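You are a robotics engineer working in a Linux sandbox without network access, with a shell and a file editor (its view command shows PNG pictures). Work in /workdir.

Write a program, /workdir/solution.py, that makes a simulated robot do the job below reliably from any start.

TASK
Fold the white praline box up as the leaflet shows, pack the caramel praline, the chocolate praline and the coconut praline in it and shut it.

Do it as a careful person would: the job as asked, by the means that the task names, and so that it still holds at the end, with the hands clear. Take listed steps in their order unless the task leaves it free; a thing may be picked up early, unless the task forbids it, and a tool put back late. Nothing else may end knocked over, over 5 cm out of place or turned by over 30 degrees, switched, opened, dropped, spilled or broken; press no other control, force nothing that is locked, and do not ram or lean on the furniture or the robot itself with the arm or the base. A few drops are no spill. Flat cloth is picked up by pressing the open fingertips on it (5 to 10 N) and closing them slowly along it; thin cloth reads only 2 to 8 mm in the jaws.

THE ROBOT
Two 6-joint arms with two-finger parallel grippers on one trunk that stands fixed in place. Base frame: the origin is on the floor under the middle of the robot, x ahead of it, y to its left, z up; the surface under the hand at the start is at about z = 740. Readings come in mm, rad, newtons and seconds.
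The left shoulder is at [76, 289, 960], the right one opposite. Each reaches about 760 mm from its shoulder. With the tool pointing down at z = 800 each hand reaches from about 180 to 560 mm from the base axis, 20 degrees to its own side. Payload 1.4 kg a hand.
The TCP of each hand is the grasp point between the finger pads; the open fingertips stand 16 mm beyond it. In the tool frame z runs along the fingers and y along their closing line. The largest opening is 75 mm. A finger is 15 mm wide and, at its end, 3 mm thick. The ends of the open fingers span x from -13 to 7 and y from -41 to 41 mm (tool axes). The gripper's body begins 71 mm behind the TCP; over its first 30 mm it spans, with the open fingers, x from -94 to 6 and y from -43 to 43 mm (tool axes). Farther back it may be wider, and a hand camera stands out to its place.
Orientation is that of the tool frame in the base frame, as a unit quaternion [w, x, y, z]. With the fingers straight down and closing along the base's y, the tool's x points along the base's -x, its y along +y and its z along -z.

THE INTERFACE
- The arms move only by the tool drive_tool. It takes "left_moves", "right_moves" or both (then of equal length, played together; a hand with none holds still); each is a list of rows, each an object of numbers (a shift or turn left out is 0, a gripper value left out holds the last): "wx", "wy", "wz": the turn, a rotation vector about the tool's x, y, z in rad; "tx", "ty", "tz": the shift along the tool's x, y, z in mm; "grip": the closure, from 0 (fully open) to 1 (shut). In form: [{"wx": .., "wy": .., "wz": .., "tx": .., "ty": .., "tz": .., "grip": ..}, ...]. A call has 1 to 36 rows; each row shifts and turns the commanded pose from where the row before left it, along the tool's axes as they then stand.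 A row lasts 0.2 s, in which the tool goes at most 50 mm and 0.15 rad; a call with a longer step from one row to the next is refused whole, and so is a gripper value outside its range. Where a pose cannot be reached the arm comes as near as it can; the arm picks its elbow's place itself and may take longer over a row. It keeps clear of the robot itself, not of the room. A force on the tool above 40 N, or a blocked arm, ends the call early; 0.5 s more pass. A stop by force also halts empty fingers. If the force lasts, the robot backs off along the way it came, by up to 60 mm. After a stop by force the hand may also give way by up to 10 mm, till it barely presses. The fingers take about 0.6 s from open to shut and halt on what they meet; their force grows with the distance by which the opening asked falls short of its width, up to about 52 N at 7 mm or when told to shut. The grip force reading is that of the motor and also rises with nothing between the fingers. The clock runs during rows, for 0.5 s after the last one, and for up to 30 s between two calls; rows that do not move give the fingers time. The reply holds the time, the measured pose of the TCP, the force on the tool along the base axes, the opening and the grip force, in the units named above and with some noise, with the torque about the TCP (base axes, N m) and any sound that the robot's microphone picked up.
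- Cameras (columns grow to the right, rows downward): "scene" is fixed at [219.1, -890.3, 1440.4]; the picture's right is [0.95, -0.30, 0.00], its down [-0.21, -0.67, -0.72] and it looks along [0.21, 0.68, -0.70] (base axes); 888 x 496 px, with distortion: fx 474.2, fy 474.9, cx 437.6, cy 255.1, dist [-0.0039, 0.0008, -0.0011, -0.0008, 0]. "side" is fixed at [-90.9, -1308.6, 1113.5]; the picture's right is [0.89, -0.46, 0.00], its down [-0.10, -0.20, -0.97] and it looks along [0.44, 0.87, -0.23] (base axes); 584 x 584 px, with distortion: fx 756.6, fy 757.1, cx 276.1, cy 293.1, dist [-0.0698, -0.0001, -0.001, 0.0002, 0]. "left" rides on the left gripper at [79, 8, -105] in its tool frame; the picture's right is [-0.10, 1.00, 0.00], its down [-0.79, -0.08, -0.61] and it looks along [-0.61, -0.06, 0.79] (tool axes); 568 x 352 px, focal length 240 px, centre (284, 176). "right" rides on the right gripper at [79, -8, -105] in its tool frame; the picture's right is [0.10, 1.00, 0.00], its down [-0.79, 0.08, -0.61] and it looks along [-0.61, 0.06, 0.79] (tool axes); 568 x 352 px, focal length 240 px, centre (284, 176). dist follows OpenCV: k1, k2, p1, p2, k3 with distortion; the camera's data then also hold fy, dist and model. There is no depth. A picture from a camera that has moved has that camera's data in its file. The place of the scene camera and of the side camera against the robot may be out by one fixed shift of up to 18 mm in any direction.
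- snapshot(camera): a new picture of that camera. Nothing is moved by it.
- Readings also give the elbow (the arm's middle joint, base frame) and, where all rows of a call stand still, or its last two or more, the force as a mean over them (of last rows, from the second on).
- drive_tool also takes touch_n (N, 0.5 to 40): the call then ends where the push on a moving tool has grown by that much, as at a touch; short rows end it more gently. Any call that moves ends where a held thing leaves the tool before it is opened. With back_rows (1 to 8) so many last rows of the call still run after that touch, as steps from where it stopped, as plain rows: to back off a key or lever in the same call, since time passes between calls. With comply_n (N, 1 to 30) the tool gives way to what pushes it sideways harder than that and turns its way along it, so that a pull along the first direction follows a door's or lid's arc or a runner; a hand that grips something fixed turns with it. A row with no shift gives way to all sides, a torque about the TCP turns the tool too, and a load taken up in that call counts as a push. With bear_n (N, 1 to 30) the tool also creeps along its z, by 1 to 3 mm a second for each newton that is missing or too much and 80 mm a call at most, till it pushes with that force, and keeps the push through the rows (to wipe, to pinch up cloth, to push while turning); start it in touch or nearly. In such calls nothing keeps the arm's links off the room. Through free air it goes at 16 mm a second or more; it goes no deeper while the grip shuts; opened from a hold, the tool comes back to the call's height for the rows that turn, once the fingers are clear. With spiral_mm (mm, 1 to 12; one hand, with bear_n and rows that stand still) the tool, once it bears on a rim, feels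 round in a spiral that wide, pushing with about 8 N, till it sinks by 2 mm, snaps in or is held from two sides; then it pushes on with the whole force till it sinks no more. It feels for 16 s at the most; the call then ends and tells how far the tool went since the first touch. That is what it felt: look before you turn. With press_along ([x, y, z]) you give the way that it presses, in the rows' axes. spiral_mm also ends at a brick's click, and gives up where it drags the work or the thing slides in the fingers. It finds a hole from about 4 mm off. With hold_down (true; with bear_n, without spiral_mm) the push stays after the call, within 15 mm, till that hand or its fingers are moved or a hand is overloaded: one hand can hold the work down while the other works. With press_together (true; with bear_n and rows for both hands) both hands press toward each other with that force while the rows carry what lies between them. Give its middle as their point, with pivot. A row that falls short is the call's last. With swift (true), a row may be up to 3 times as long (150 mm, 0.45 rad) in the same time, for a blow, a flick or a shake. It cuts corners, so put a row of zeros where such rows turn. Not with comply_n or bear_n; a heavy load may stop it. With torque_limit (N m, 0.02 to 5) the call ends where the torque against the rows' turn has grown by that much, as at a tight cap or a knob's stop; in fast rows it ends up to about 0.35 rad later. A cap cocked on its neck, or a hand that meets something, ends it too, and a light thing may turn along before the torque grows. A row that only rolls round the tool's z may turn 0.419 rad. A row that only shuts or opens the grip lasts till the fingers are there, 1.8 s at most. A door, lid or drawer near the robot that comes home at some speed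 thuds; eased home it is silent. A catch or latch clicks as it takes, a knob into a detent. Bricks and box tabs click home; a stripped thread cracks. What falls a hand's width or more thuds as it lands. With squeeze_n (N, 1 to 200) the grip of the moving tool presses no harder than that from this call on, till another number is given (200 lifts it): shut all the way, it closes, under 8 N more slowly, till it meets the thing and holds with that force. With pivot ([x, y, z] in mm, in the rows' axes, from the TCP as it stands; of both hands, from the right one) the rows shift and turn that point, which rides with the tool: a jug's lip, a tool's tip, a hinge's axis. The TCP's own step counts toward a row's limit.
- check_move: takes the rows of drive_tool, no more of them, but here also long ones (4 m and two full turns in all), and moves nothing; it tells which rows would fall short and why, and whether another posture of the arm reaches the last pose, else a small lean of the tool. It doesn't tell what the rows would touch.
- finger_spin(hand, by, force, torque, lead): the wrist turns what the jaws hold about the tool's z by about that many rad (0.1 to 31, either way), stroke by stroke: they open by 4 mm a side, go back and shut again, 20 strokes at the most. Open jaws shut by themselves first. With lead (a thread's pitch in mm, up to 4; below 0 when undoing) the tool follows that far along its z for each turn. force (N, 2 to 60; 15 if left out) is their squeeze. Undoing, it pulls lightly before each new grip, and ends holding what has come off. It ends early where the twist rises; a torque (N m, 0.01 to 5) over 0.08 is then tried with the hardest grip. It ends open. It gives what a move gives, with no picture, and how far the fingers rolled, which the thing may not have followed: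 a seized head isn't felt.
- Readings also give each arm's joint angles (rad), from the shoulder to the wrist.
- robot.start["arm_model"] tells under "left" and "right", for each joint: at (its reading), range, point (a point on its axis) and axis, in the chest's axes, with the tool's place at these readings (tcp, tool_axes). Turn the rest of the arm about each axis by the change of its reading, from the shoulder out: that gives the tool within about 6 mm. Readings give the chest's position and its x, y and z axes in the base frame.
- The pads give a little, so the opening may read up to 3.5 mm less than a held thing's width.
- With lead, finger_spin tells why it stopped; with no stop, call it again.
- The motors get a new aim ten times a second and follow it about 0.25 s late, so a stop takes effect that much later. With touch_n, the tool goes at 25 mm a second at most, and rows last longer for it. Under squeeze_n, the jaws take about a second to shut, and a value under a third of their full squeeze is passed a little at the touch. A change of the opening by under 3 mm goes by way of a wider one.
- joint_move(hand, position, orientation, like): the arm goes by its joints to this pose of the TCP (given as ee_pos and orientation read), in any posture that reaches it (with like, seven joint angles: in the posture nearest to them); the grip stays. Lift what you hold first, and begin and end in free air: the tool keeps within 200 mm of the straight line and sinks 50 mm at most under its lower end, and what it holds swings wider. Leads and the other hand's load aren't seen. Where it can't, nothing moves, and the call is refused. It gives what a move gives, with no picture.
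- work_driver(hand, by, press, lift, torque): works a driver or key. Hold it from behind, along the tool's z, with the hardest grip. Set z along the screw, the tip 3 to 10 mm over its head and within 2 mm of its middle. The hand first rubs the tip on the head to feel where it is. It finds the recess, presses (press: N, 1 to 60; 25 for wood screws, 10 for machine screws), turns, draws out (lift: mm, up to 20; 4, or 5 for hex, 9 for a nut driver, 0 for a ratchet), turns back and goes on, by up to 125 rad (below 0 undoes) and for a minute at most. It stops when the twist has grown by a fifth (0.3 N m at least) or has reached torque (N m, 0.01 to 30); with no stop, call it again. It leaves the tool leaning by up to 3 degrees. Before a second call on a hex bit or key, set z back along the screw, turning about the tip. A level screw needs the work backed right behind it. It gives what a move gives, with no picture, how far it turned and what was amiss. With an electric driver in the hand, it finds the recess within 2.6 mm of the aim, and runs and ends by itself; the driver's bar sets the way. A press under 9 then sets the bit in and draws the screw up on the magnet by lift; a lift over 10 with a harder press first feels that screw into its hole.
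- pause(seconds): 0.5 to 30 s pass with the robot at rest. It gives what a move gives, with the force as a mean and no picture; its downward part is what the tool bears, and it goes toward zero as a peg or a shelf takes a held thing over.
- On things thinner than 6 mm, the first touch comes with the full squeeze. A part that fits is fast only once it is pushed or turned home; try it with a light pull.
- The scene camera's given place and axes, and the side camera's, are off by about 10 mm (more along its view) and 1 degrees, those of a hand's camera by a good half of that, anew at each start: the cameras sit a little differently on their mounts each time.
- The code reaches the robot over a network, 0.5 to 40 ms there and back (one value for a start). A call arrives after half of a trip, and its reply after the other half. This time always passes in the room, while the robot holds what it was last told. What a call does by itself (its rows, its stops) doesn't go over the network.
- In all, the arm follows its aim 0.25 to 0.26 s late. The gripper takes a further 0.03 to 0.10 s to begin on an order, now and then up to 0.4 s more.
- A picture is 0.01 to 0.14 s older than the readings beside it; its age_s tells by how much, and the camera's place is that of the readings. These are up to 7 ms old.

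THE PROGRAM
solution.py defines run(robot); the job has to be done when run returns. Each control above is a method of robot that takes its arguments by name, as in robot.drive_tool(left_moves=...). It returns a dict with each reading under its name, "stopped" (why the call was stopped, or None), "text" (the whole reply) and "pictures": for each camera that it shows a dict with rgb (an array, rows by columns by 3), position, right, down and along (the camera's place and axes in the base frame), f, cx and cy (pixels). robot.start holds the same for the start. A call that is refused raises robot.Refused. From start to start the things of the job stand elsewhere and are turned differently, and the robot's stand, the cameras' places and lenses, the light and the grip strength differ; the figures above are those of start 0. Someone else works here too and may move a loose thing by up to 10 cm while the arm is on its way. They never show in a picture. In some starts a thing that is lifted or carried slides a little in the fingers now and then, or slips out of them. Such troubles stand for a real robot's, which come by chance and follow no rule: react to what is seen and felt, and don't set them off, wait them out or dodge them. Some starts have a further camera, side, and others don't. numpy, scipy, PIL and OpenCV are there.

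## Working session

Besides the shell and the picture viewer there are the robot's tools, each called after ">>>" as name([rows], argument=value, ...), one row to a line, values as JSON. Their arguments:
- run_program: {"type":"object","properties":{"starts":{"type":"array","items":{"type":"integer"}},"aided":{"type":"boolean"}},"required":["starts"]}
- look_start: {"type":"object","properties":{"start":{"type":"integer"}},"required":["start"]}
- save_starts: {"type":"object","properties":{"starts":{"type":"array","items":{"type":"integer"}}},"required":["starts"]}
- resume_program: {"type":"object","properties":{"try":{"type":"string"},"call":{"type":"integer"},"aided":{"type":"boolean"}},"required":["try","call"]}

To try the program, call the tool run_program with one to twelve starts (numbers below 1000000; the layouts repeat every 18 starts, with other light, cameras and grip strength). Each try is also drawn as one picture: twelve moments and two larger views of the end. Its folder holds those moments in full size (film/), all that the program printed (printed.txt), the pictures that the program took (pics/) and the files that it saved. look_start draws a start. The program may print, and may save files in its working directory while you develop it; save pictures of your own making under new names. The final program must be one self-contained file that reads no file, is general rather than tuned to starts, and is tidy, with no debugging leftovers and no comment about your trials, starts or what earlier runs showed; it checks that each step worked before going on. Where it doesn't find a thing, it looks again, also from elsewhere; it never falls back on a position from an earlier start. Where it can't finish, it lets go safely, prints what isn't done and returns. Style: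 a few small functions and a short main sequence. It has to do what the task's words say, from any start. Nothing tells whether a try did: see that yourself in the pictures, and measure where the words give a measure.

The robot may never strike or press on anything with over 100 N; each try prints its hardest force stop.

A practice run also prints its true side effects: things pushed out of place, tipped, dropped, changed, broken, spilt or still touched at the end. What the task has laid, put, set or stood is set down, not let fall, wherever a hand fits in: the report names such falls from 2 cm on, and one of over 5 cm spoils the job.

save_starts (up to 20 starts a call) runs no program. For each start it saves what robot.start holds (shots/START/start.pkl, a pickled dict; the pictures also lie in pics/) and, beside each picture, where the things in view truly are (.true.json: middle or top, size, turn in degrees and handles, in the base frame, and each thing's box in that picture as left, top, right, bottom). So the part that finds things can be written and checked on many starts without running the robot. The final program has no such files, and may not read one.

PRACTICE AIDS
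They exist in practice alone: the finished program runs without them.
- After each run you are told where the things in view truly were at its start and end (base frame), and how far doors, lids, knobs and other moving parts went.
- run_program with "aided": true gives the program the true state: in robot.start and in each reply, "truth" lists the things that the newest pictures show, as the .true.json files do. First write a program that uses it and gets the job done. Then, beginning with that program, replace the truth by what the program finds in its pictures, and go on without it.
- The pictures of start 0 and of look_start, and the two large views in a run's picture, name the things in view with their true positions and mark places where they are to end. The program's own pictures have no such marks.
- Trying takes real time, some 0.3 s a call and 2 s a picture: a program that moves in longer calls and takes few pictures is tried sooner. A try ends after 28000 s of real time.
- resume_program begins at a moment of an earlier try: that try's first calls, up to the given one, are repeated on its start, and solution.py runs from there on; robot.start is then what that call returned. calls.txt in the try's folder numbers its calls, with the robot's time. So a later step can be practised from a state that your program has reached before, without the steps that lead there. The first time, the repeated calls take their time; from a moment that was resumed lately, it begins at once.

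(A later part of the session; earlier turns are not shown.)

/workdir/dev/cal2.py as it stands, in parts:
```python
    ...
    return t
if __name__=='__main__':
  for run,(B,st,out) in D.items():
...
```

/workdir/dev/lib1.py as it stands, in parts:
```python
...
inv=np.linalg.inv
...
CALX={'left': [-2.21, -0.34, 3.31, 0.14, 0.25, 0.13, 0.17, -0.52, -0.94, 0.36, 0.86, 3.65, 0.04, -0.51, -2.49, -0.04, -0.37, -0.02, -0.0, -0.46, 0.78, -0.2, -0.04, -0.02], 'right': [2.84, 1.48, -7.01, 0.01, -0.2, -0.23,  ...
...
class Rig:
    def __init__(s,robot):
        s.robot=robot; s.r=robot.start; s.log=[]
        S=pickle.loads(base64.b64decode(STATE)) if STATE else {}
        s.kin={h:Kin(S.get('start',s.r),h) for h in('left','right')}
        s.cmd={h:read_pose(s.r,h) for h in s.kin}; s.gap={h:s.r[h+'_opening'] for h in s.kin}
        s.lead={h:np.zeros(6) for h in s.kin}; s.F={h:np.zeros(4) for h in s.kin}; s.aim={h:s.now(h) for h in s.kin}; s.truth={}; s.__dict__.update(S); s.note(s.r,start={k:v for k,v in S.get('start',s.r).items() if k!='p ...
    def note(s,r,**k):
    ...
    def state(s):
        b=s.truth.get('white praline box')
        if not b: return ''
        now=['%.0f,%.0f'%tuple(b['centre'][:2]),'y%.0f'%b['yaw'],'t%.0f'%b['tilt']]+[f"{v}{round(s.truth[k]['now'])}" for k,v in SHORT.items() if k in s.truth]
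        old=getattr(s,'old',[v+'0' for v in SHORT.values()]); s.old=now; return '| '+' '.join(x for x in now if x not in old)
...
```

```bash
mkdir -p /workdir/src && cd /workdir/src && cat > p1_arm.py <<'E'
"""Folds the praline box, packs the three pralines and shuts it.

Units are mm, degrees and newtons. A hand's pose is that of the point between its fingertips.
"""
from collections import namedtuple

import cv2
import numpy as np
from numpy.linalg import inv, norm
from scipy.optimize import least_squares
from scipy.spatial.transform import Rotation

TABLE = 740.0
DOWN = np.diag([1.0, -1.0, -1.0])


class Failed(Exception):
    """A step of the job could not be done."""


# ---------------------------------------------------------------- geometry

def cos(degrees):
    return np.cos(np.radians(degrees))


def sin(degrees):
    return np.sin(np.radians(degrees))


def rotation(vector):
    return cv2.Rodrigues(np.array(vector, float))[0]


def rotvec(matrix):
    return Rotation.from_matrix(matrix).as_rotvec()


def turn(x=0, y=0, z=0):
    return rotation(np.radians([x, y, z]))


def pose(point=(0, 0, 0), axes=np.eye(3)):
    frame = np.eye(4)
    frame[:3, :3], frame[:3, 3] = axes, point
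    return frame


def carry(frame, points):
    return np.asarray(points, float) @ frame[:3, :3].T + frame[:3, 3]


def apart(a, b):
    """The shift and the rotation vector from pose a to pose b, in a's axes."""
    change = inv(a) @ b
    return change[:3, 3], rotvec(change[:3, :3])


def blend(a, b, share):
    shift, twist = apart(a, b)
    return a @ pose(shift * share, rotation(twist * share))


# ---------------------------------------------------------------- arms

JOINTS = [0, 1, 3, 4, 5, 6]
FINGERTIP = pose([0, 0, 16])
SERVO = np.array([78, 78, 78, 13, 13, 13.0])             # N m/rad
FLEX = np.radians([0.05, 0.05, 0.12, 0.6, 0.6, 0.6])     # rad/(N m), not in the readings
LAG = np.array([6.5, 14, 12, 11, 19, 11]) / 1000         # rad lost to friction
NO_FORCE = np.zeros(3)

Step = namedtuple("Step", "pose gap force", defaults=[None, NO_FORCE])


class Arm:
    """One soft arm, commanded in true fingertip poses and pushing forces."""

    def __init__(self, robot, name):
        self.robot, self.name, self.reply = robot, name, robot.start
        model = robot.start["arm_model"][name]
        chest = pose(robot.start["chest position"], np.transpose(robot.start["chest axes"]))
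        self.zero, self.limits = np.array(model["at"])[JOINTS], np.array(model["range"])[JOINTS]
        self.points = carry(chest, model["point"])[JOINTS]
        self.axes = [chest[:3, :3] @ axis / norm(axis) for axis in np.array(model["axis"])[JOINTS]]
        self.tool = chest @ pose(model["tcp"], rotation(rotvec(np.transpose(model["tool_axes"])))) @ FINGERTIP
        self.base, self.offsets = np.eye(4), np.zeros(6)
        self.command = self.chain(self.joints())[0]
        self.gap, self.closure = self.opening(), 0.0
        self.aim, self.force, self.lead = self.command, NO_FORCE, np.zeros(6)

    def joints(self):
        return np.array(self.reply[self.name + "_joint angles"])[JOINTS]

    def opening(self):
        return self.reply[self.name + "_opening"]

    def chain(self, joints):
        """The hand's pose, and a point and the axis of each joint."""
        frame, points, axes = np.eye(4), [], []
        for point, axis, angle in zip(self.points, self.axes, joints - self.zero):
            points.append(carry(frame, point))
            axes.append(frame[:3, :3] @ axis)
            spin = rotation(axis * angle)
            frame = frame @ pose(point - spin @ point, spin)
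        return frame @ self.tool, np.array(points), np.array(axes)

    def solve(self, goal, joints=None):
        """True joint angles for a true pose, and how far they are from their limits (below 0: no reach)."""
        goal, joints = inv(self.base) @ goal, np.array(self.zero if joints is None else joints)
        for _ in range(40):
            hand, points, axes = self.chain(joints)
            error = np.r_[(goal[:3, 3] - hand[:3, 3]) / 300, rotvec(goal[:3, :3] @ hand[:3, :3].T)]
            if abs(error).max() < 2e-4:
                joints[5] = (joints[5] + np.pi) % (2 * np.pi) - np.pi
                return joints, min(*(joints - self.limits[:, 0]), *(self.limits[:, 1] - joints), joints[2] - 0.25)
            slope = np.hstack([np.cross(axes, hand[:3, 3] - points) / 300, axes])
            change = np.linalg.solve(slope @ slope.T + 1e-4 * np.eye(6), slope @ error)
            joints += change * min(1, 0.4 / abs(change).max())
            joints[2] = np.clip(joints[2], 0.25, 3.1)
        return joints, -1

    def reaches(self, goal, margin=0.05):
        corners = carry(goal, [[x, y, z] for x in (-90, 0) for y in (-50, 50) for z in (-105, -165, -235)] + [[95, 0, -125]])
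        on_platform = (corners[:, 0] < 165) & (corners[:, 2] < 925) & (corners[:, 2] > 835)
        return not on_platform.any() and self.solve(goal)[1] > margin

    def sag(self, joints):
        """How far the arm's weight bends each joint beyond its reading."""
        hand, points, axes = self.chain(joints)
        centres = [*(points[1:4] + points[2:5]) / 2, points[4], carry(hand, [-37, 0, -145])]
        torque = np.zeros(6)
        for count, (centre, kg) in enumerate(zip(centres, (1.47, 0.98, 0.47, 0.4, 0.95)), 2):
            torque[:count] -= np.cross(axes[:count], centre - points[:count])[:, 2] * kg * 0.00981
        return FLEX * torque

    def now(self):
        joints = self.joints()
        return self.base @ self.chain(joints + self.offsets + self.sag(joints))[0]

    def order(self, joints, force=NO_FORCE, side=0.0):
        """The pose to command so that the joints come to these true angles while the hand pushes."""
        hand, points, axes = self.chain(joints)
        torque = np.cross(axes, carry(hand, [0, side, 0]) - points) @ force / 1000
        return self.chain(joints - self.offsets - self.sag(joints) + self.lead + torque * (1 / SERVO + FLEX / 2))[0]

    def travel(self, goal, gap=None):
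        """Goes through free air by the joints."""
        joints, margin = self.solve(goal)
        if margin < 0:
            raise Failed(f"the {self.name} hand cannot reach {goal[:3, 3].round()}")
        self.lead = np.clip(joints - self.offsets - self.sag(joints) - self.joints(), -LAG, LAG)
        command = self.order(joints)
        tcp = command @ inv(FINGERTIP)
        self.reply = self.robot.joint_move(
            hand=self.name, position=tcp[:3, 3].tolist(), like=np.insert(joints, 2, 0).tolist(),
            orientation=np.roll(Rotation.from_matrix(tcp[:3, :3]).as_quat(), 1).tolist())
        self.command, self.aim, self.force = command, goal, NO_FORCE
        if gap is not None and abs(gap - self.gap) > 3:
            self.move([Step(goal, gap)])
        self.settle()

    def settle(self):
        """In free air: takes the pose where friction has left the arm as the start of the next move."""
        wanted = self.solve(self.aim, self.joints())[0]
        self.aim = self.now()
        self.lead += wanted - self.solve(self.aim, wanted)[0]

    def move(self, steps, speed=120, spin=28, finger=0, squeeze=None):
        """Follows the steps with one fingertip (finger -1 or 1) or their middle (0).

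        With squeeze the jaws press with that force, and a step's gap only tells where the fingers are.
        """
        last = Step(self.aim @ pose([0, finger * self.gap / 2, 0]), self.gap, self.force)
        joints, plan = self.solve(self.aim, self.joints())[0], []
        for step in steps:
            step = step._replace(gap=last.gap) if step.gap is None else step
            shift, twist = apart(last.pose, step.pose)
            seconds = max(norm(shift) / speed, np.degrees(norm(twist)) / spin,
                          abs(step.gap - last.gap) / (2 * speed), norm(step.force - last.force) / 20)
            for share in np.linspace(0, 1, int(seconds / 0.2 + 2))[1:]:
                gap = last.gap + (step.gap - last.gap) * share
                aim = blend(last.pose, step.pose, share) @ pose([0, -finger * gap / 2, 0])
                before, (joints, margin) = joints, self.solve(aim, joints)
                if margin < 0:
                    raise Failed(f"the {self.name} hand cannot reach {aim[:3, 3].round()}")
                plan.append((aim, joints, joints - before, gap, last.force + (step.force - last.force) * share))
            last = step
        rows = []
        for self.aim, joints, change, self.gap, self.force in plan:
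            self.lead = np.clip(self.lead + 5 * change, -LAG, LAG)
            closure = 1.0 if squeeze else float(np.clip(1 - self.gap / 75, 0, 1))
            rows += self.rows_to(self.order(joints, self.force, finger * self.gap / 2), closure)
        self.drive(rows, squeeze)

    def rows_to(self, command, closure):
        shift, twist = apart(self.command, command)
        count, rows = int(max(norm(shift) / 48, norm(twist) / 0.14)) + 1, []
        for left in range(count, 0, -1):
            following = blend(self.command, command, 1 / left)
            rows.append(dict(zip(("tx", "ty", "tz", "wx", "wy", "wz"), np.ravel(apart(self.command, following)).tolist())))
            self.command = following
        if abs(closure - self.closure) > (0 if closure in (0, 1) else 3.1 / 75):
            rows[0]["grip"] = self.closure = closure
        return rows

    def drive(self, rows, squeeze):
        for first in range(0, len(rows), 36):
            self.reply = self.robot.drive_tool(**{self.name + "_moves": rows[first:first + 36]}, squeeze_n=squeeze or 200)
            if self.reply["stopped"] or "out of reach" in self.reply["text"]:
                self.command, self.aim, self.gap = self.chain(self.joints())[0], self.now(), self.opening()
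                self.force, self.lead = NO_FORCE, np.zeros(6)
                raise Failed(f"the {self.name} arm was stopped: {self.reply['stopped'] or 'out of reach'}")
        if squeeze:
            self.gap = self.opening()

    def shut(self, squeeze=200, finger=0):
        """Shuts the jaws while one finger, or their middle, stays in place. Gives the width held."""
        before = self.gap
        self.move([Step(self.aim @ pose([0, finger * before / 2, 0]), force=self.force)], finger=finger, squeeze=squeeze)
        self.aim = self.aim @ pose([0, finger * (before - self.gap) / 2, 0])
        return self.gap

    def wait(self, seconds):
        self.reply = self.robot.pause(seconds=float(np.clip(seconds, 0.5, 30)))

    def withdraw(self, height=110, gap=None):
        """Draws the fingers back to this height over the table, leaning where the reach asks for it."""
        rise = max(TABLE + height - self.aim[2, 3], 0)
        first = pose([0, 0, min(rise, 45)]) @ self.aim
        self.move([Step(self.leaning(first), gap), Step(self.leaning(pose([0, 0, rise]) @ self.aim))])

    def leaning(self, goal, margin=0.05):
        """The pose itself, or else the least lean of it toward the shoulder that is in reach."""
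        out = goal[:2, 3] - self.points[0, :2]
        for lean in range(0, 50, 4):
            leant = pose(goal[:3, 3], turn(*np.array([out[1], -out[0]]) * lean / norm(out)) @ goal[:3, :3])
            if self.solve(leant)[1] > margin:
                return leant
        raise Failed(f"the {self.name} hand cannot reach {goal[:3, 3].round()}")

    def approach(self, goal, gap, height=110):
        """Travels to above the pose and comes down to it."""
        self.travel(self.leaning(pose([0, 0, max(TABLE + height - goal[2, 3], 20)]) @ goal))
        self.move([Step(self.leaning(goal, 0.01), gap)])
        self.settle()

E
cat > p2_box.py <<'E'

# ---------------------------------------------------------------- the box

# The flat blank in the box's frame: x toward the front wall, y toward the near side.
Panel = namedtuple("Panel", "parent hinge heading width outline")
CARD = 3.0


def whole(half):
    return half + [(x, -y) for x, y in half[::-1]]


PANELS = {
    "front wall": Panel("base", (103.2, 0), 0, 50.2, whole([(103.2, -93.5), (153.4, -93.5)])),
    "wall top": Panel("front wall", (153.4, 0), 0, 6.6, whole([(153.4, -93.5), (160, -93.3)])),
    "inner wall": Panel("wall top", (160, 0), 0, 47, whole(
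        [(160, -93.3), (207, -90), (207, -70), (209.5, -68), (209.5, -37), (207, -35)])),
    "back wall": Panel("base", (-100, 0), 180, 50, whole([(-150, -93.5), (-100, -93.5)])),
    "lid": Panel("back wall", (-150, 0), 180, 192.5, whole([(-342.5, -91.8), (-150, -91.8)])),
    "tuck flap": Panel("lid", (-342.5, 0), 180, 41, whole([(-383.4, -75.7), (-342.5, -87)])),
}
for _side, _sign in ("near ", 1), ("far ", -1):
    for _name, _parent, _hinge, _heading, _width, _outline in (
            ("side", "base", (0, 96.5), 90, 49.8, [(100, 96.5), (100, 146.3), (-96.7, 146.3), (-96.7, 96.5)]),
            ("front ear", _side + "side", (100, 96.5), 0, 60,
             [(100, 98.5), (160.4, 98.5), (160.4, 134), (141, 144.4), (100, 144.4)]),
            ("back ear", _side + "side", (-96.7, 96.5), 180, 57,
             [(-96.7, 144.4), (-133.4, 144.4), (-153.3, 134.4), (-153.3, 98.5), (-96.7, 98.5)]),
            ("wing", "lid", (-255, 91.8), 90, 42,
             [(-155, 91.8), (-160.5, 103.5), (-171, 115), (-184.5, 125), (-200.6, 133.8), (-319.3, 133.8), (-334.8, 91.8)])):
        PANELS[_side + _name] = Panel(_parent, (_hinge[0], _sign * _hinge[1]), _sign * _heading, _width,
                                      [(x, _sign * y) for x, y in _outline][::_sign])


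def crease(name):
    """A flat panel's crease in the box's frame: x across it and outward, z up."""
    return pose([*PANELS[name].hinge, CARD / 2], turn(z=PANELS[name].heading))


class Box:
    """Where the box is thought to lie, and the angle of each crease."""

    def __init__(self):
        self.state = dict.fromkeys(["x", "y", "heading", *PANELS], 0.0)

    def __getitem__(self, name):
        return self.state[name]

    def frame(self, name="base"):
        """Takes the flat blank's coordinates of a panel to the room."""
        if name == "base":
            return pose([self["x"], self["y"], TABLE], turn(z=self["heading"]))
        return self.hinge(name) @ pose(axes=turn(y=-self[name])) @ inv(crease(name))

    def hinge(self, name):
        return self.frame(PANELS[name].parent) @ crease(name)

E
cat > p4_task.py <<'E'

# ---------------------------------------------------------------- folding

class Section:
    """The upright plane across a crease in which a hand works, its jaws closing across the crease.

    x runs outward from the crease and z up from it; roll leans the hand inward.
    """

    def __init__(self, hinge, outer, lean=0):
        self.hinge, self.outer = hinge, outer
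        self.axes = turn(x=lean) @ turn(z=90 * outer) @ DOWN

    def at(self, x, z, roll, gap=None, down=0, inward=0):
        return Step(self.hinge @ pose([x, 0, z], turn(y=-roll) @ self.axes), gap, self.hinge[:3, :3] @ [-inward, 0, -down])

    def place(self, arm, finger=0):
        return carry(inv(self.hinge) @ arm.now(), [0, finger * arm.opening() / 2, 0])[[0, 2]]

    def roll_limit(self, arm, rolls):
        reached = rolls[0]
        for roll in rolls[1:]:
            if not arm.reaches(self.at(30 if roll < 0 else -20 * sin(roll), 15, roll).pose, 0.04):
                break
            reached = roll
        return reached


def section_for(arm, hinge):
    """The way to stand over a crease that leaves the most roll, with its outward and inward limits."""
    choices = []
    for outer in (-1, 1):
        section = Section(hinge, outer)
        choices.append((section, section.roll_limit(arm, range(0, -21, -4)), section.roll_limit(arm, range(0, 61, 4))))
    return max(choices, key=lambda choice: choice[2] - choice[1])


def prise(arm, section, width, top):
    """Pins the card beside a flat flap's crease, squeezes the flap's edge and rolls it up off the table."""
    inner, pin = -section.outer, -5
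    arm.approach(section.at(pin + width / 2 + 7, 18, -4).pose, width + 14)
    arm.move([section.at(pin, 0.5, -4), section.at(pin, 0.5, -4, down=21)], 40, finger=inner)
    for roll in (11, top):
        arm.move([section.at(pin, 0.5, -4.5, width + 8, 21)], 30, finger=inner)
        pin = width - 1 - arm.shut(18, inner)
        if pin > 8:
            break
        arm.move([section.at(pin, 1.5, min(roll, 20), down=21), section.at(pin, 1.5, roll, down=min(21, 28 - roll / 3))],
                 finger=inner, squeeze=18)
        arm.move([section.at(pin, 1.5, roll * 0.8, width + 10, 10)], 40, finger=inner)
    arm.move([section.at(pin, 1.5, 10, width + 14, 4), section.at(pin, 35, 5)], 80, finger=inner)


def take_flap(arm, section, width, angle, least_roll):
    """Slips one finger under a raised flap and shuts, which stands it up between the pads.

    Gives the hand's roll and how far the fingertips are from the crease.
    """
    roll = max(least_roll, angle - 90)
    across, along = np.array([cos(roll), sin(roll)]), np.array([-sin(roll), cos(roll)])
    flap = np.array([cos(angle), sin(angle)])
    for radius in range(14, int(width)):
        inner = radius * flap + [0, 2]
        gap = (width * flap - inner) @ across
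        if (inner + gap * across)[1] > 0.5:
            break
    middle, depth = inner + gap / 2 * across, (width * flap - inner) @ along
    arm.move([section.at(*middle + (depth + 12) * along, roll, gap + 16)])
    arm.settle()
    arm.move([section.at(*middle, roll)], 50)
    arm.move([section.at(*middle, roll, gap, 2), section.at(*(width - depth) * along, roll, 0, 6)], 25)
    if not 1 < arm.shut() < 7:
        raise Failed("the flap is not between the fingers")
    return roll, np.clip(section.place(arm)[1] / cos(roll), 10, width - 5)


def let_go_of_flap(arm, section, width, radius, angle, least_roll):
    """Rolls back to where the flap comes to rest, opens and draws the fingers off it."""
    roll = max(least_roll, angle - 88)
    arm.move([section.at(-radius * sin(roll), radius * cos(roll), roll, down=2)], squeeze=200)
    arm.move([section.at(-radius * sin(roll), radius * cos(roll), roll, 50)])
    arm.withdraw(85)


def rest_angle(folded, seconds):
    """The angle that a crease keeps after it was held folded for a while."""
    return folded * (0.5 + 0.042 * np.log(seconds + 1.5))


def fold_flap(cell, name, wanted, along=0):
    """Folds a flap that lies on the table over, till it stays up at the wanted angle."""
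    arm, width = cell.right, PANELS[name].width
    for _ in range(5):
        cell.look(arm)
        if cell.box[name] > wanted - 8:
            return
        section, least, most = section_for(arm, cell.box.hinge(name) @ pose([0, along, 0]))
        if cell.box[name] < 12:
            prise(arm, section, width, min(most, 42))
            continue
        roll, radius = take_flap(arm, section, width, cell.box[name], least)
        arm.move([section.at(-radius * sin(r), radius * cos(r), r, down=6) for r in np.linspace(roll, most, 7)], squeeze=200)
        cell.look(arm)
        seconds = next((s for s in range(1, 30) if rest_angle(cell.box[name], s) > wanted), 30) if cell.box[name] > most + 80 else 0
        arm.wait(seconds)
        let_go_of_flap(arm, section, width, radius, rest_angle(cell.box[name], seconds), least)
    raise Failed(f"the {name} does not stay up")


def slide_blank(cell, x, y):
    """Drags the flat blank by pressing on it. The fingers slip a little, so they go farther."""
    arm = cell.right
    for _ in range(5):
        cell.look(arm)
        shift = np.array([x - cell.box["x"], y - cell.box["y"], 0])
        if norm(shift) < 15:
            return
        start = cell.box.frame() @ pose([-80, 0, CARD], turn(z=90) @ DOWN)
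        start, way = pose(-0.2 * shift) @ start, shift / norm(shift)
        end, down = pose(1.3 * shift) @ start, np.array([0, 0, -8.0])
        arm.approach(pose([0, 0, 15]) @ start, 70, 60)
        arm.move([Step(start), Step(start, force=down), Step(start, force=down + 5 * way), Step(end, force=down + 5 * way),
                  Step(end, force=down / 2), Step(pose([0, 0, 40]) @ end)], 55)
    raise Failed("the blank does not slide")


def hold_down(arm, point, heading, lean, newtons=14):
    """Presses the card on the table with open fingers, leaning toward the heading."""
    spot = arm.leaning(pose(point, turn(z=heading) @ turn(y=lean) @ DOWN), 0.15)
    arm.approach(pose([0, 0, 15]) @ spot, 70)
    arm.move([Step(spot), Step(spot, force=newtons * (spot[:3, 2] + [0, 0, -1]) / 2)], 50)


def release(arm):
    arm.move([Step(arm.aim)])
    arm.withdraw()


def sweep_ear(cell, arm, name, folded, seconds):
    """Pushes an ear round its upright crease with the shut fingers."""
    box, panel = cell.box, PANELS[name]
    end, side = np.sign(panel.hinge)
    heading = box["heading"] + side * (45 if end > 0 else 135)

    def beside(angle, off):
        point = carry(box.hinge(name) @ pose(axes=turn(y=-angle)), [40, 29 * end * side, -off])
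        return pose(point, turn(z=heading) @ DOWN)

    axes = max((arm.leaning(beside(angle, 20), 0.12)[:3, :3] for angle in (box[name], 90, folded)), key=lambda a: a[2, 2])
    path = [pose(beside(angle, 6)[:3, 3], axes) for angle in np.linspace(box[name], folded, 12)]
    start = pose(beside(box[name], 26)[:3, 3], axes)
    arm.approach(pose([0, 0, 32]) @ start, 0, 85)
    arm.move([Step(start)] + [Step(p) for p in path], 70)
    cell.look(arm)
    arm.wait(seconds)
    arm.move([Step(pose(beside(angle, 8)[:3, 3], axes)) for angle in np.linspace(folded, 85, 4)], 70)
    arm.withdraw(85)
    cell.look(arm)


def raise_front(cell):
    """Takes the inner wall and lifts it till the front wall stands against the ears."""
    arm, width = cell.right, PANELS["wall top"].width + PANELS["inner wall"].width
    for _ in range(4):
        cell.look(arm)
        section, least, most = section_for(arm, cell.box.hinge("wall top"))
        angle = cell.box["wall top"] + 0.88 * cell.box["inner wall"]
        if angle > 11:
            break
        prise(arm, section, width, min(most, 50))
    roll, radius = take_flap(arm, section, width, angle, least)
    section = Section(cell.box.hinge("front wall"), section.outer)

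    def at(wall, roll, down, inward):
        return section.at(50 * cos(wall) - radius * sin(roll), 50 * sin(wall) + radius * cos(roll), roll, None, down, inward)

    arm.move([at(88 * s, roll + (50 - roll) * s, 3 + 5 * s, 4 * s) for s in np.linspace(0, 1, 9)], 60, squeeze=200)
    cell.look(arm)
    arm.wait(5)
    arm.move([at(70, 25, 4, 1), at(52, -8, 1, 0)], 60, squeeze=200)
    arm.move([Step(arm.aim, 50)])
    arm.withdraw(130)
    cell.look(arm)

E
cat > dev.py <<'E'

# ---------------------------------------------------------------- DEV
import pickle, base64, sys, traceback, time
STATE=None
SHORT={'near side':'NS','far side':'FS','near front ear':'NF','far front ear':'FF','near back ear':'NB','far back ear':'FB','front wall':'FW','wall top':'WT','inner wall':'IW','back wall':'BW','lid':'LID','near wing':'NW','far wing':'FG','tuck flap':'TF'}
def tname(n): return n.replace('white praline box ','').replace('right','near').replace('left','far').replace('lid wing','wing').replace('lid flap','tuck flap')
OUT=[]; LOG=[]; TRUE={}; THINGS={}; CK={}; CELL=[]; OLD=[v+'0' for v in SHORT.values()]
def say(*a): OUT.append(' '.join(map(str,a)))
def f3(v): return ','.join(str(round(float(x))) for x in v)
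def changes():
    now=['%.0f,%.0f'%(TRUE.get('x',0),TRUE.get('y',0)),'h%.0f'%TRUE.get('heading',0),'t%.0f'%TRUE.get('tilt',0)]+[f"{v}{round(TRUE[k])}" for k,v in SHORT.items() if k in TRUE]
    s=' '.join(x for x in now if x not in OLD); OLD[:]=now; return s
def note(r):
    for t in r.get('truth',[]):
        n=tname(t['name']); THINGS[n]=t
        if n in SHORT: TRUE[n]=t['now']
        if n=='white praline box':
            h=(t['yaw']-90)%360; TRUE.update(x=t['centre'][0]-1.5*cos(h),y=t['centre'][1]-1.5*sin(h),heading=h,tilt=t['tilt'])
class Spy:
    def __init__(s,robot): s.r=robot; s.start=robot.start; s.Refused=robot.Refused; s.n=0
    def __getattr__(s,name):
        def call(**k):
            st=[f for f in traceback.extract_stack() if f.name not in('call','drive','move','run','main','<module>','<lambda>') and 'solution' in f.filename]
            tag='/'.join(f.name[:9] for f in st[-2:] if f.name not in('travel',) or 1)
            s.n+=1
            try: r=getattr(s.r,name)(**k)
            except s.r.Refused as e: say(s.n,tag,'REFUSED',str(e)[:200]); raise
            note(r); e=dict(n=s.n,name=name,tag=tag,r={a:b for a,b in r.items() if a!='text'},true=dict(TRUE)); LOG.append(e)
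            h=k.get('hand') or ('left' if 'left_moves' in k else 'right' if 'right_moves' in k else None)
            ex=[l for l in r.get('text','').split('\n') if l and not l.startswith(('left_','right_','chest','clock','left joints','right joints','stops so'))] if name!='snapshot' else []
            if h and CELL:
                a=getattr(CELL[0],h); a.reply=r; B=turn(z=TRUE.get('heading',CELL[0].box['heading'])); now=a.now(); e['cmd']=a.command; e['h']=h
                say(s.n,tag,h[0],*(('e',f3(B.T@(now[:3,3]-a.aim[:3,3])),'F',f3(B.T@r[h+'_force'])) if name=='drive_tool' else ()),'g%.0f'%a.opening(),'|',changes(),*ex)
            else:
                c=changes()
                if c or ex: say(s.n,name[:5],k.get('seconds',''),'|',c,*ex)
            return r
        return call
def dump(cell): return pickle.dumps(dict(arms={h:{k:v for k,v in getattr(cell,h).__dict__.items() if k not in('robot','reply')} for h in('left','right')},box=cell.box.__dict__,cell={k:v for k,v in cell.__dict__.items() if k not in('robot','left','right','box')},TRUE=TRUE,THINGS=THINGS,n=cell.robot.n))
def ck(name=''):
    c=CELL[0]; CK[c.robot.n]=dump(c); say('== ck',c.robot.n,name,'t=%.0f'%max(c.left.reply['clock'],c.right.reply['clock']),'cpu %.0f'%time.process_time())
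def run(robot):
    spy=Spy(robot)
    try:
        if STATE:
            S=pickle.loads(base64.b64decode(STATE)); cell=Cell.__new__(Cell); cell.robot=spy; cell.box=Box(); cell.box.__dict__.update(S['box']); cell.__dict__.update(S['cell']); TRUE.update(S['TRUE']); THINGS.update(S['THINGS']); spy.n=S['n']
            for h in('left','right'):
                a=Arm.__new__(Arm); a.__dict__.update(S['arms'][h],robot=spy,reply=robot.start); setattr(cell,h,a)
        else: cell=Cell(spy)
        note(robot.start); changes(); LOG.append(dict(n=spy.n,name='start',tag='',r=robot.start,true=dict(TRUE))); CELL.append(cell); main(cell)
    except Exception: say('EXC',traceback.format_exc().split('\n')[-2],[f"{f.name}:{f.lineno}" for f in traceback.extract_tb(sys.exc_info()[2])])
    finally:
        if CELL: ck('end')
        pickle.dump(LOG,open('log.pkl','wb')); pickle.dump(CK,open('ck.pkl','wb')); open('out.txt','w').write('\n'.join(OUT)+'\n')
E
cat > p3_truth.py <<'E'

class Cell:
    def __init__(self, robot):
        self.robot, self.box = robot, Box()
        self.left, self.right = Arm(robot, "left"), Arm(robot, "right")
        for a in (self.left,self.right):
            x=np.array(CALX[a.name]); P0=pose(a.points[0]); a.base=P0@pose(x[12:15],turn(*x[15:18]))@inv(P0)
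            g=np.array([0,10,5.5,.3,0,0]); a.offsets=np.radians(x[6:12]+np.array([.1,.1,.1,.6,.6,.6])*(1+x[18:24])*g)-FLEX*g; a.aim=a.now()
    def look(self, arm):
        self.robot.snapshot(camera=arm.name); self.box.state.update({k:v for k,v in TRUE.items() if k!='tilt'})
E
grep '^CALX' ../dev/lib1.py >> p3_truth.py
cat > main.py <<'E'
def park(arm): s=1 if arm.name=='left' else -1; arm.travel(pose([330,s*330+(0 if s>0 else -120),TABLE+190],turn(z=180)@DOWN))
def main(cell):
    L,R,box=cell.left,cell.right,cell.box
    park(L); slide_blank(cell,405,-170); ck()
    fold_flap(cell,'far side',88,-20); ck()
    fold_flap(cell,'near side',86,20); ck()
    hold_down(R,carry(box.frame(),[-200,0,CARD]),box['heading']+150,10)
    for n in('far front ear','near front ear'): sweep_ear(cell,L,n,158,5)
    release(R); ck()
    hold_down(L,carry(box.frame(),[170,20,CARD]),box['heading']+20,20)
    for n in('far back ear','near back ear'): sweep_ear(cell,R,n,160,6)
    release(L); park(L); ck()
    raise_front(cell)
E
cat > mk.py <<'E'
#!/usr/bin/env python3
import sys,pickle,base64,os,glob
os.chdir('/workdir/src')
def rundir(k):
    ds=sorted(glob.glob('/workdir/runs/*'),key=lambda d:(int(os.path.basename(d).split('_')[0]),d))
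    return [d for d in ds if d.endswith(k)][0] if '_' in k else ds[int(k)] if int(k)<0 else [d for d in ds if int(os.path.basename(d).split('_')[0])==int(k)][0]
def source(): return ''.join(open(f).read() for f in('p1_arm.py','p2_box.py',os.environ.get('V',open('vis.txt').read().strip()),'p4_task.py','dev.py','main.py'))
if __name__=='__main__':
    src=source()
    if len(sys.argv)>2: src+='\nSTATE=%r\n'%base64.b64encode(pickle.load(open(rundir(sys.argv[1])+'/ck.pkl','rb'))[int(sys.argv[2])])
    open('../solution.py','w').write(src)
E
echo p3_truth.py > vis.txt
cat > fake.py <<'E'
# dry run: perfect arm, scripted truth
import sys,pickle,os,numpy as np
G={}; exec(compile(open('/workdir/solution.py').read(),'solution.py','exec'),G); globals().update({k:G[k] for k in('pose','rotation','Arm','FINGERTIP','Rotation')})
st=pickle.load(open('/workdir/shots/13/start.pkl','rb'))
class Fake:
    Refused=RuntimeError
    def __init__(s):
        s.start=st; s.r=dict(st,text='',stopped=None); s.r.pop('pictures'); s.A={h:Arm(s,h) for h in('left','right')}; s.t=0
        if G['STATE']:
            S=pickle.loads(G['base64'].b64decode(G['STATE']))
            for h,a in s.A.items(): s.set(h,S['arms'][h]['command'])
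            s.start=dict(s.r)
        else: G['TRUE'].update(x=405,y=-170,heading=90)
    def set(s,h,C):
        a=s.A[h]; a.command=C; q,m=a.solve(C,np.array(s.r[h+'_joint angles'])[G['JOINTS']])
        if m<0: q,m=a.solve(C)
        if m<0: G['say']('CMD out of reach',h,C[:3,3].round(),np.degrees(q).round())
        else: s.r[h+'_joint angles']=list(np.insert(q,2,0))
    def drive_tool(s,**k):
        import traceback; fn=[f.name for f in traceback.extract_stack()]
        for h,a in s.A.items():
            for r in k.get(h+'_moves',[]):
                t=[r[a] for a in('tx','ty','tz')]; w=[r[a] for a in('wx','wy','wz')]; assert np.linalg.norm(t)<=50 and np.linalg.norm(w)<=.15
                s.set(h,a.command@np.linalg.inv(FINGERTIP)@pose(t,rotation(w))@FINGERTIP); s.r['clock']+=.2
                if 'grip' in r: s.r[h+'_opening']=max(75*(1-r['grip']),48 if 'prise' in fn or 'pick' in fn else 3)
        s.r['clock']+=.5; return dict(s.r)
    def joint_move(s,hand,position,orientation,like):
        s.r[hand+'_joint angles']=like; s.set(hand,pose(position,Rotation.from_quat(np.roll(orientation,-1)).as_matrix())@FINGERTIP); s.r['clock']+=2.5; return dict(s.r)
    def pause(s,seconds): s.r['clock']+=seconds; return dict(s.r)
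    def snapshot(s,camera):
        f=sys._getframe()
        while f:
            if f.f_code.co_name in('fold_flap','raise_front'): n=f.f_locals.get('name','inner wall'); G['TRUE'][n]={None:0,0:18,18:140,140:88,88:88}[G['TRUE'].get(n) if G['TRUE'].get(n) in(0,18,140,88) and n in s.__dict__ else None]; s.__dict__[n]=1
            f=f.f_back
        return dict(pictures={camera:None})
os.chdir('/tmp'); G['run'](Fake()); os.system('grep -E "CMD|EXC|== ck" out.txt | head -20')
E
cat > out.sh <<'E'
#!/bin/bash
for x in $(ls -d /workdir/runs/* | sort -V | tail -${2:-1}); do echo $x; grep -E "${1:-.}" $x/out.txt | grep -v -E 'travel [lr] g[0-9]* \| $|(approach|withdraw) [lr] .*\| $'; tail -5 $x/printed.txt; done; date
E
cat > pics.py <<'E'
#!/usr/bin/env python3
import sys,pickle,cv2,numpy as np,os; from mk import rundir
def load(k): return pickle.load(open(rundir(str(k))+"/log.pkl","rb"))
def mont(ims,cols,name='a'):
    h=max(i.shape[0] for i in ims); w=max(i.shape[1] for i in ims)
    ims=[np.pad(i,((0,h-i.shape[0]),(0,w-i.shape[1]),(0,0))) for i in ims]
    while len(ims)%cols: ims.append(ims[0]*0)
    cv2.imwrite(f'/workdir/view/{name}.png',np.vstack([np.hstack(ims[k:k+cols]) for k in range(0,len(ims),cols)]))
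if __name__=='__main__':
    cv2.imwrite('/workdir/view/a.png',np.zeros((8,8,3),np.uint8))
    L=load(sys.argv[1]); cols,w=int(sys.argv[2]),int(sys.argv[3]); ims=[]
    for a in sys.argv[4:] or ['1-9999']:
        a,_,c=a.partition(':'); lo,_,hi=a.partition('-')
        for e in L:
            if not int(lo)<=e['n']<=int(hi or lo): continue
            for n,p in (e['r'].get('pictures') or {}).items():
                if os.environ.get('C') and n not in os.environ['C']: continue
                im=p['rgb'][...,::-1]
                if c: k=[int(x) for x in c.split(',')]; im=im[k[1]:k[3],k[0]:k[2]]
                s=w/im.shape[1]; im=cv2.resize(im,(w,int(im.shape[0]*s)),interpolation=cv2.INTER_CUBIC if s>1 else cv2.INTER_AREA)
                im=(255*(im/255.)**float(os.environ.get('G',0.85))).astype(np.uint8)
                cv2.putText(im,f"{e['n']} {n}",(4,14),0,0.5,(0,160,0),1); ims.append(im)
    mont(ims,cols)
E
chmod +x mk.py out.sh pics.py; python3 - <<'E'
s=open('/workdir/src/p1_arm.py').read()
s=s.replace("""        shift, twist = apart(self.command, command)
        count, rows = int(max(norm(shift) / 48, norm(twist) / 0.14)) + 1, []
        for left in range(count, 0, -1):
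            following = blend(self.command, command, 1 / left)
            rows.append(dict(zip(("tx", "ty", "tz", "wx", "wy", "wz"), np.ravel(apart(self.command, following)).tolist())))
            self.command = following
""","""        start, end, self.command = self.command @ inv(FINGERTIP), command @ inv(FINGERTIP), command
        shift, twist = apart(start, end)
        way = [blend(start, end, share) for share in np.linspace(0, 1, int(max(norm(shift) / 48, norm(twist) / 0.14)) + 2)]
        rows = [dict(zip(("tx", "ty", "tz", "wx", "wy", "wz"), np.ravel(apart(a, b)).tolist())) for a, b in zip(way, way[1:])]
""")
open('/workdir/src/p1_arm.py','w').write(s)
E
./mk.py; time python3 fake.py
```

```text
== ck 2  t=2 cpu 1
== ck 27  t=34 cpu 1
== ck 52  t=78 cpu 1
EXC Failed: the left hand cannot reach [ 482. -105.  771.] ['run:547', 'main:559', 'sweep_ear:466', 'move:186']
== ck 57 end t=87 cpu 1
real	0m1.281s
user	0m1.287s
sys	0m0.081s
```

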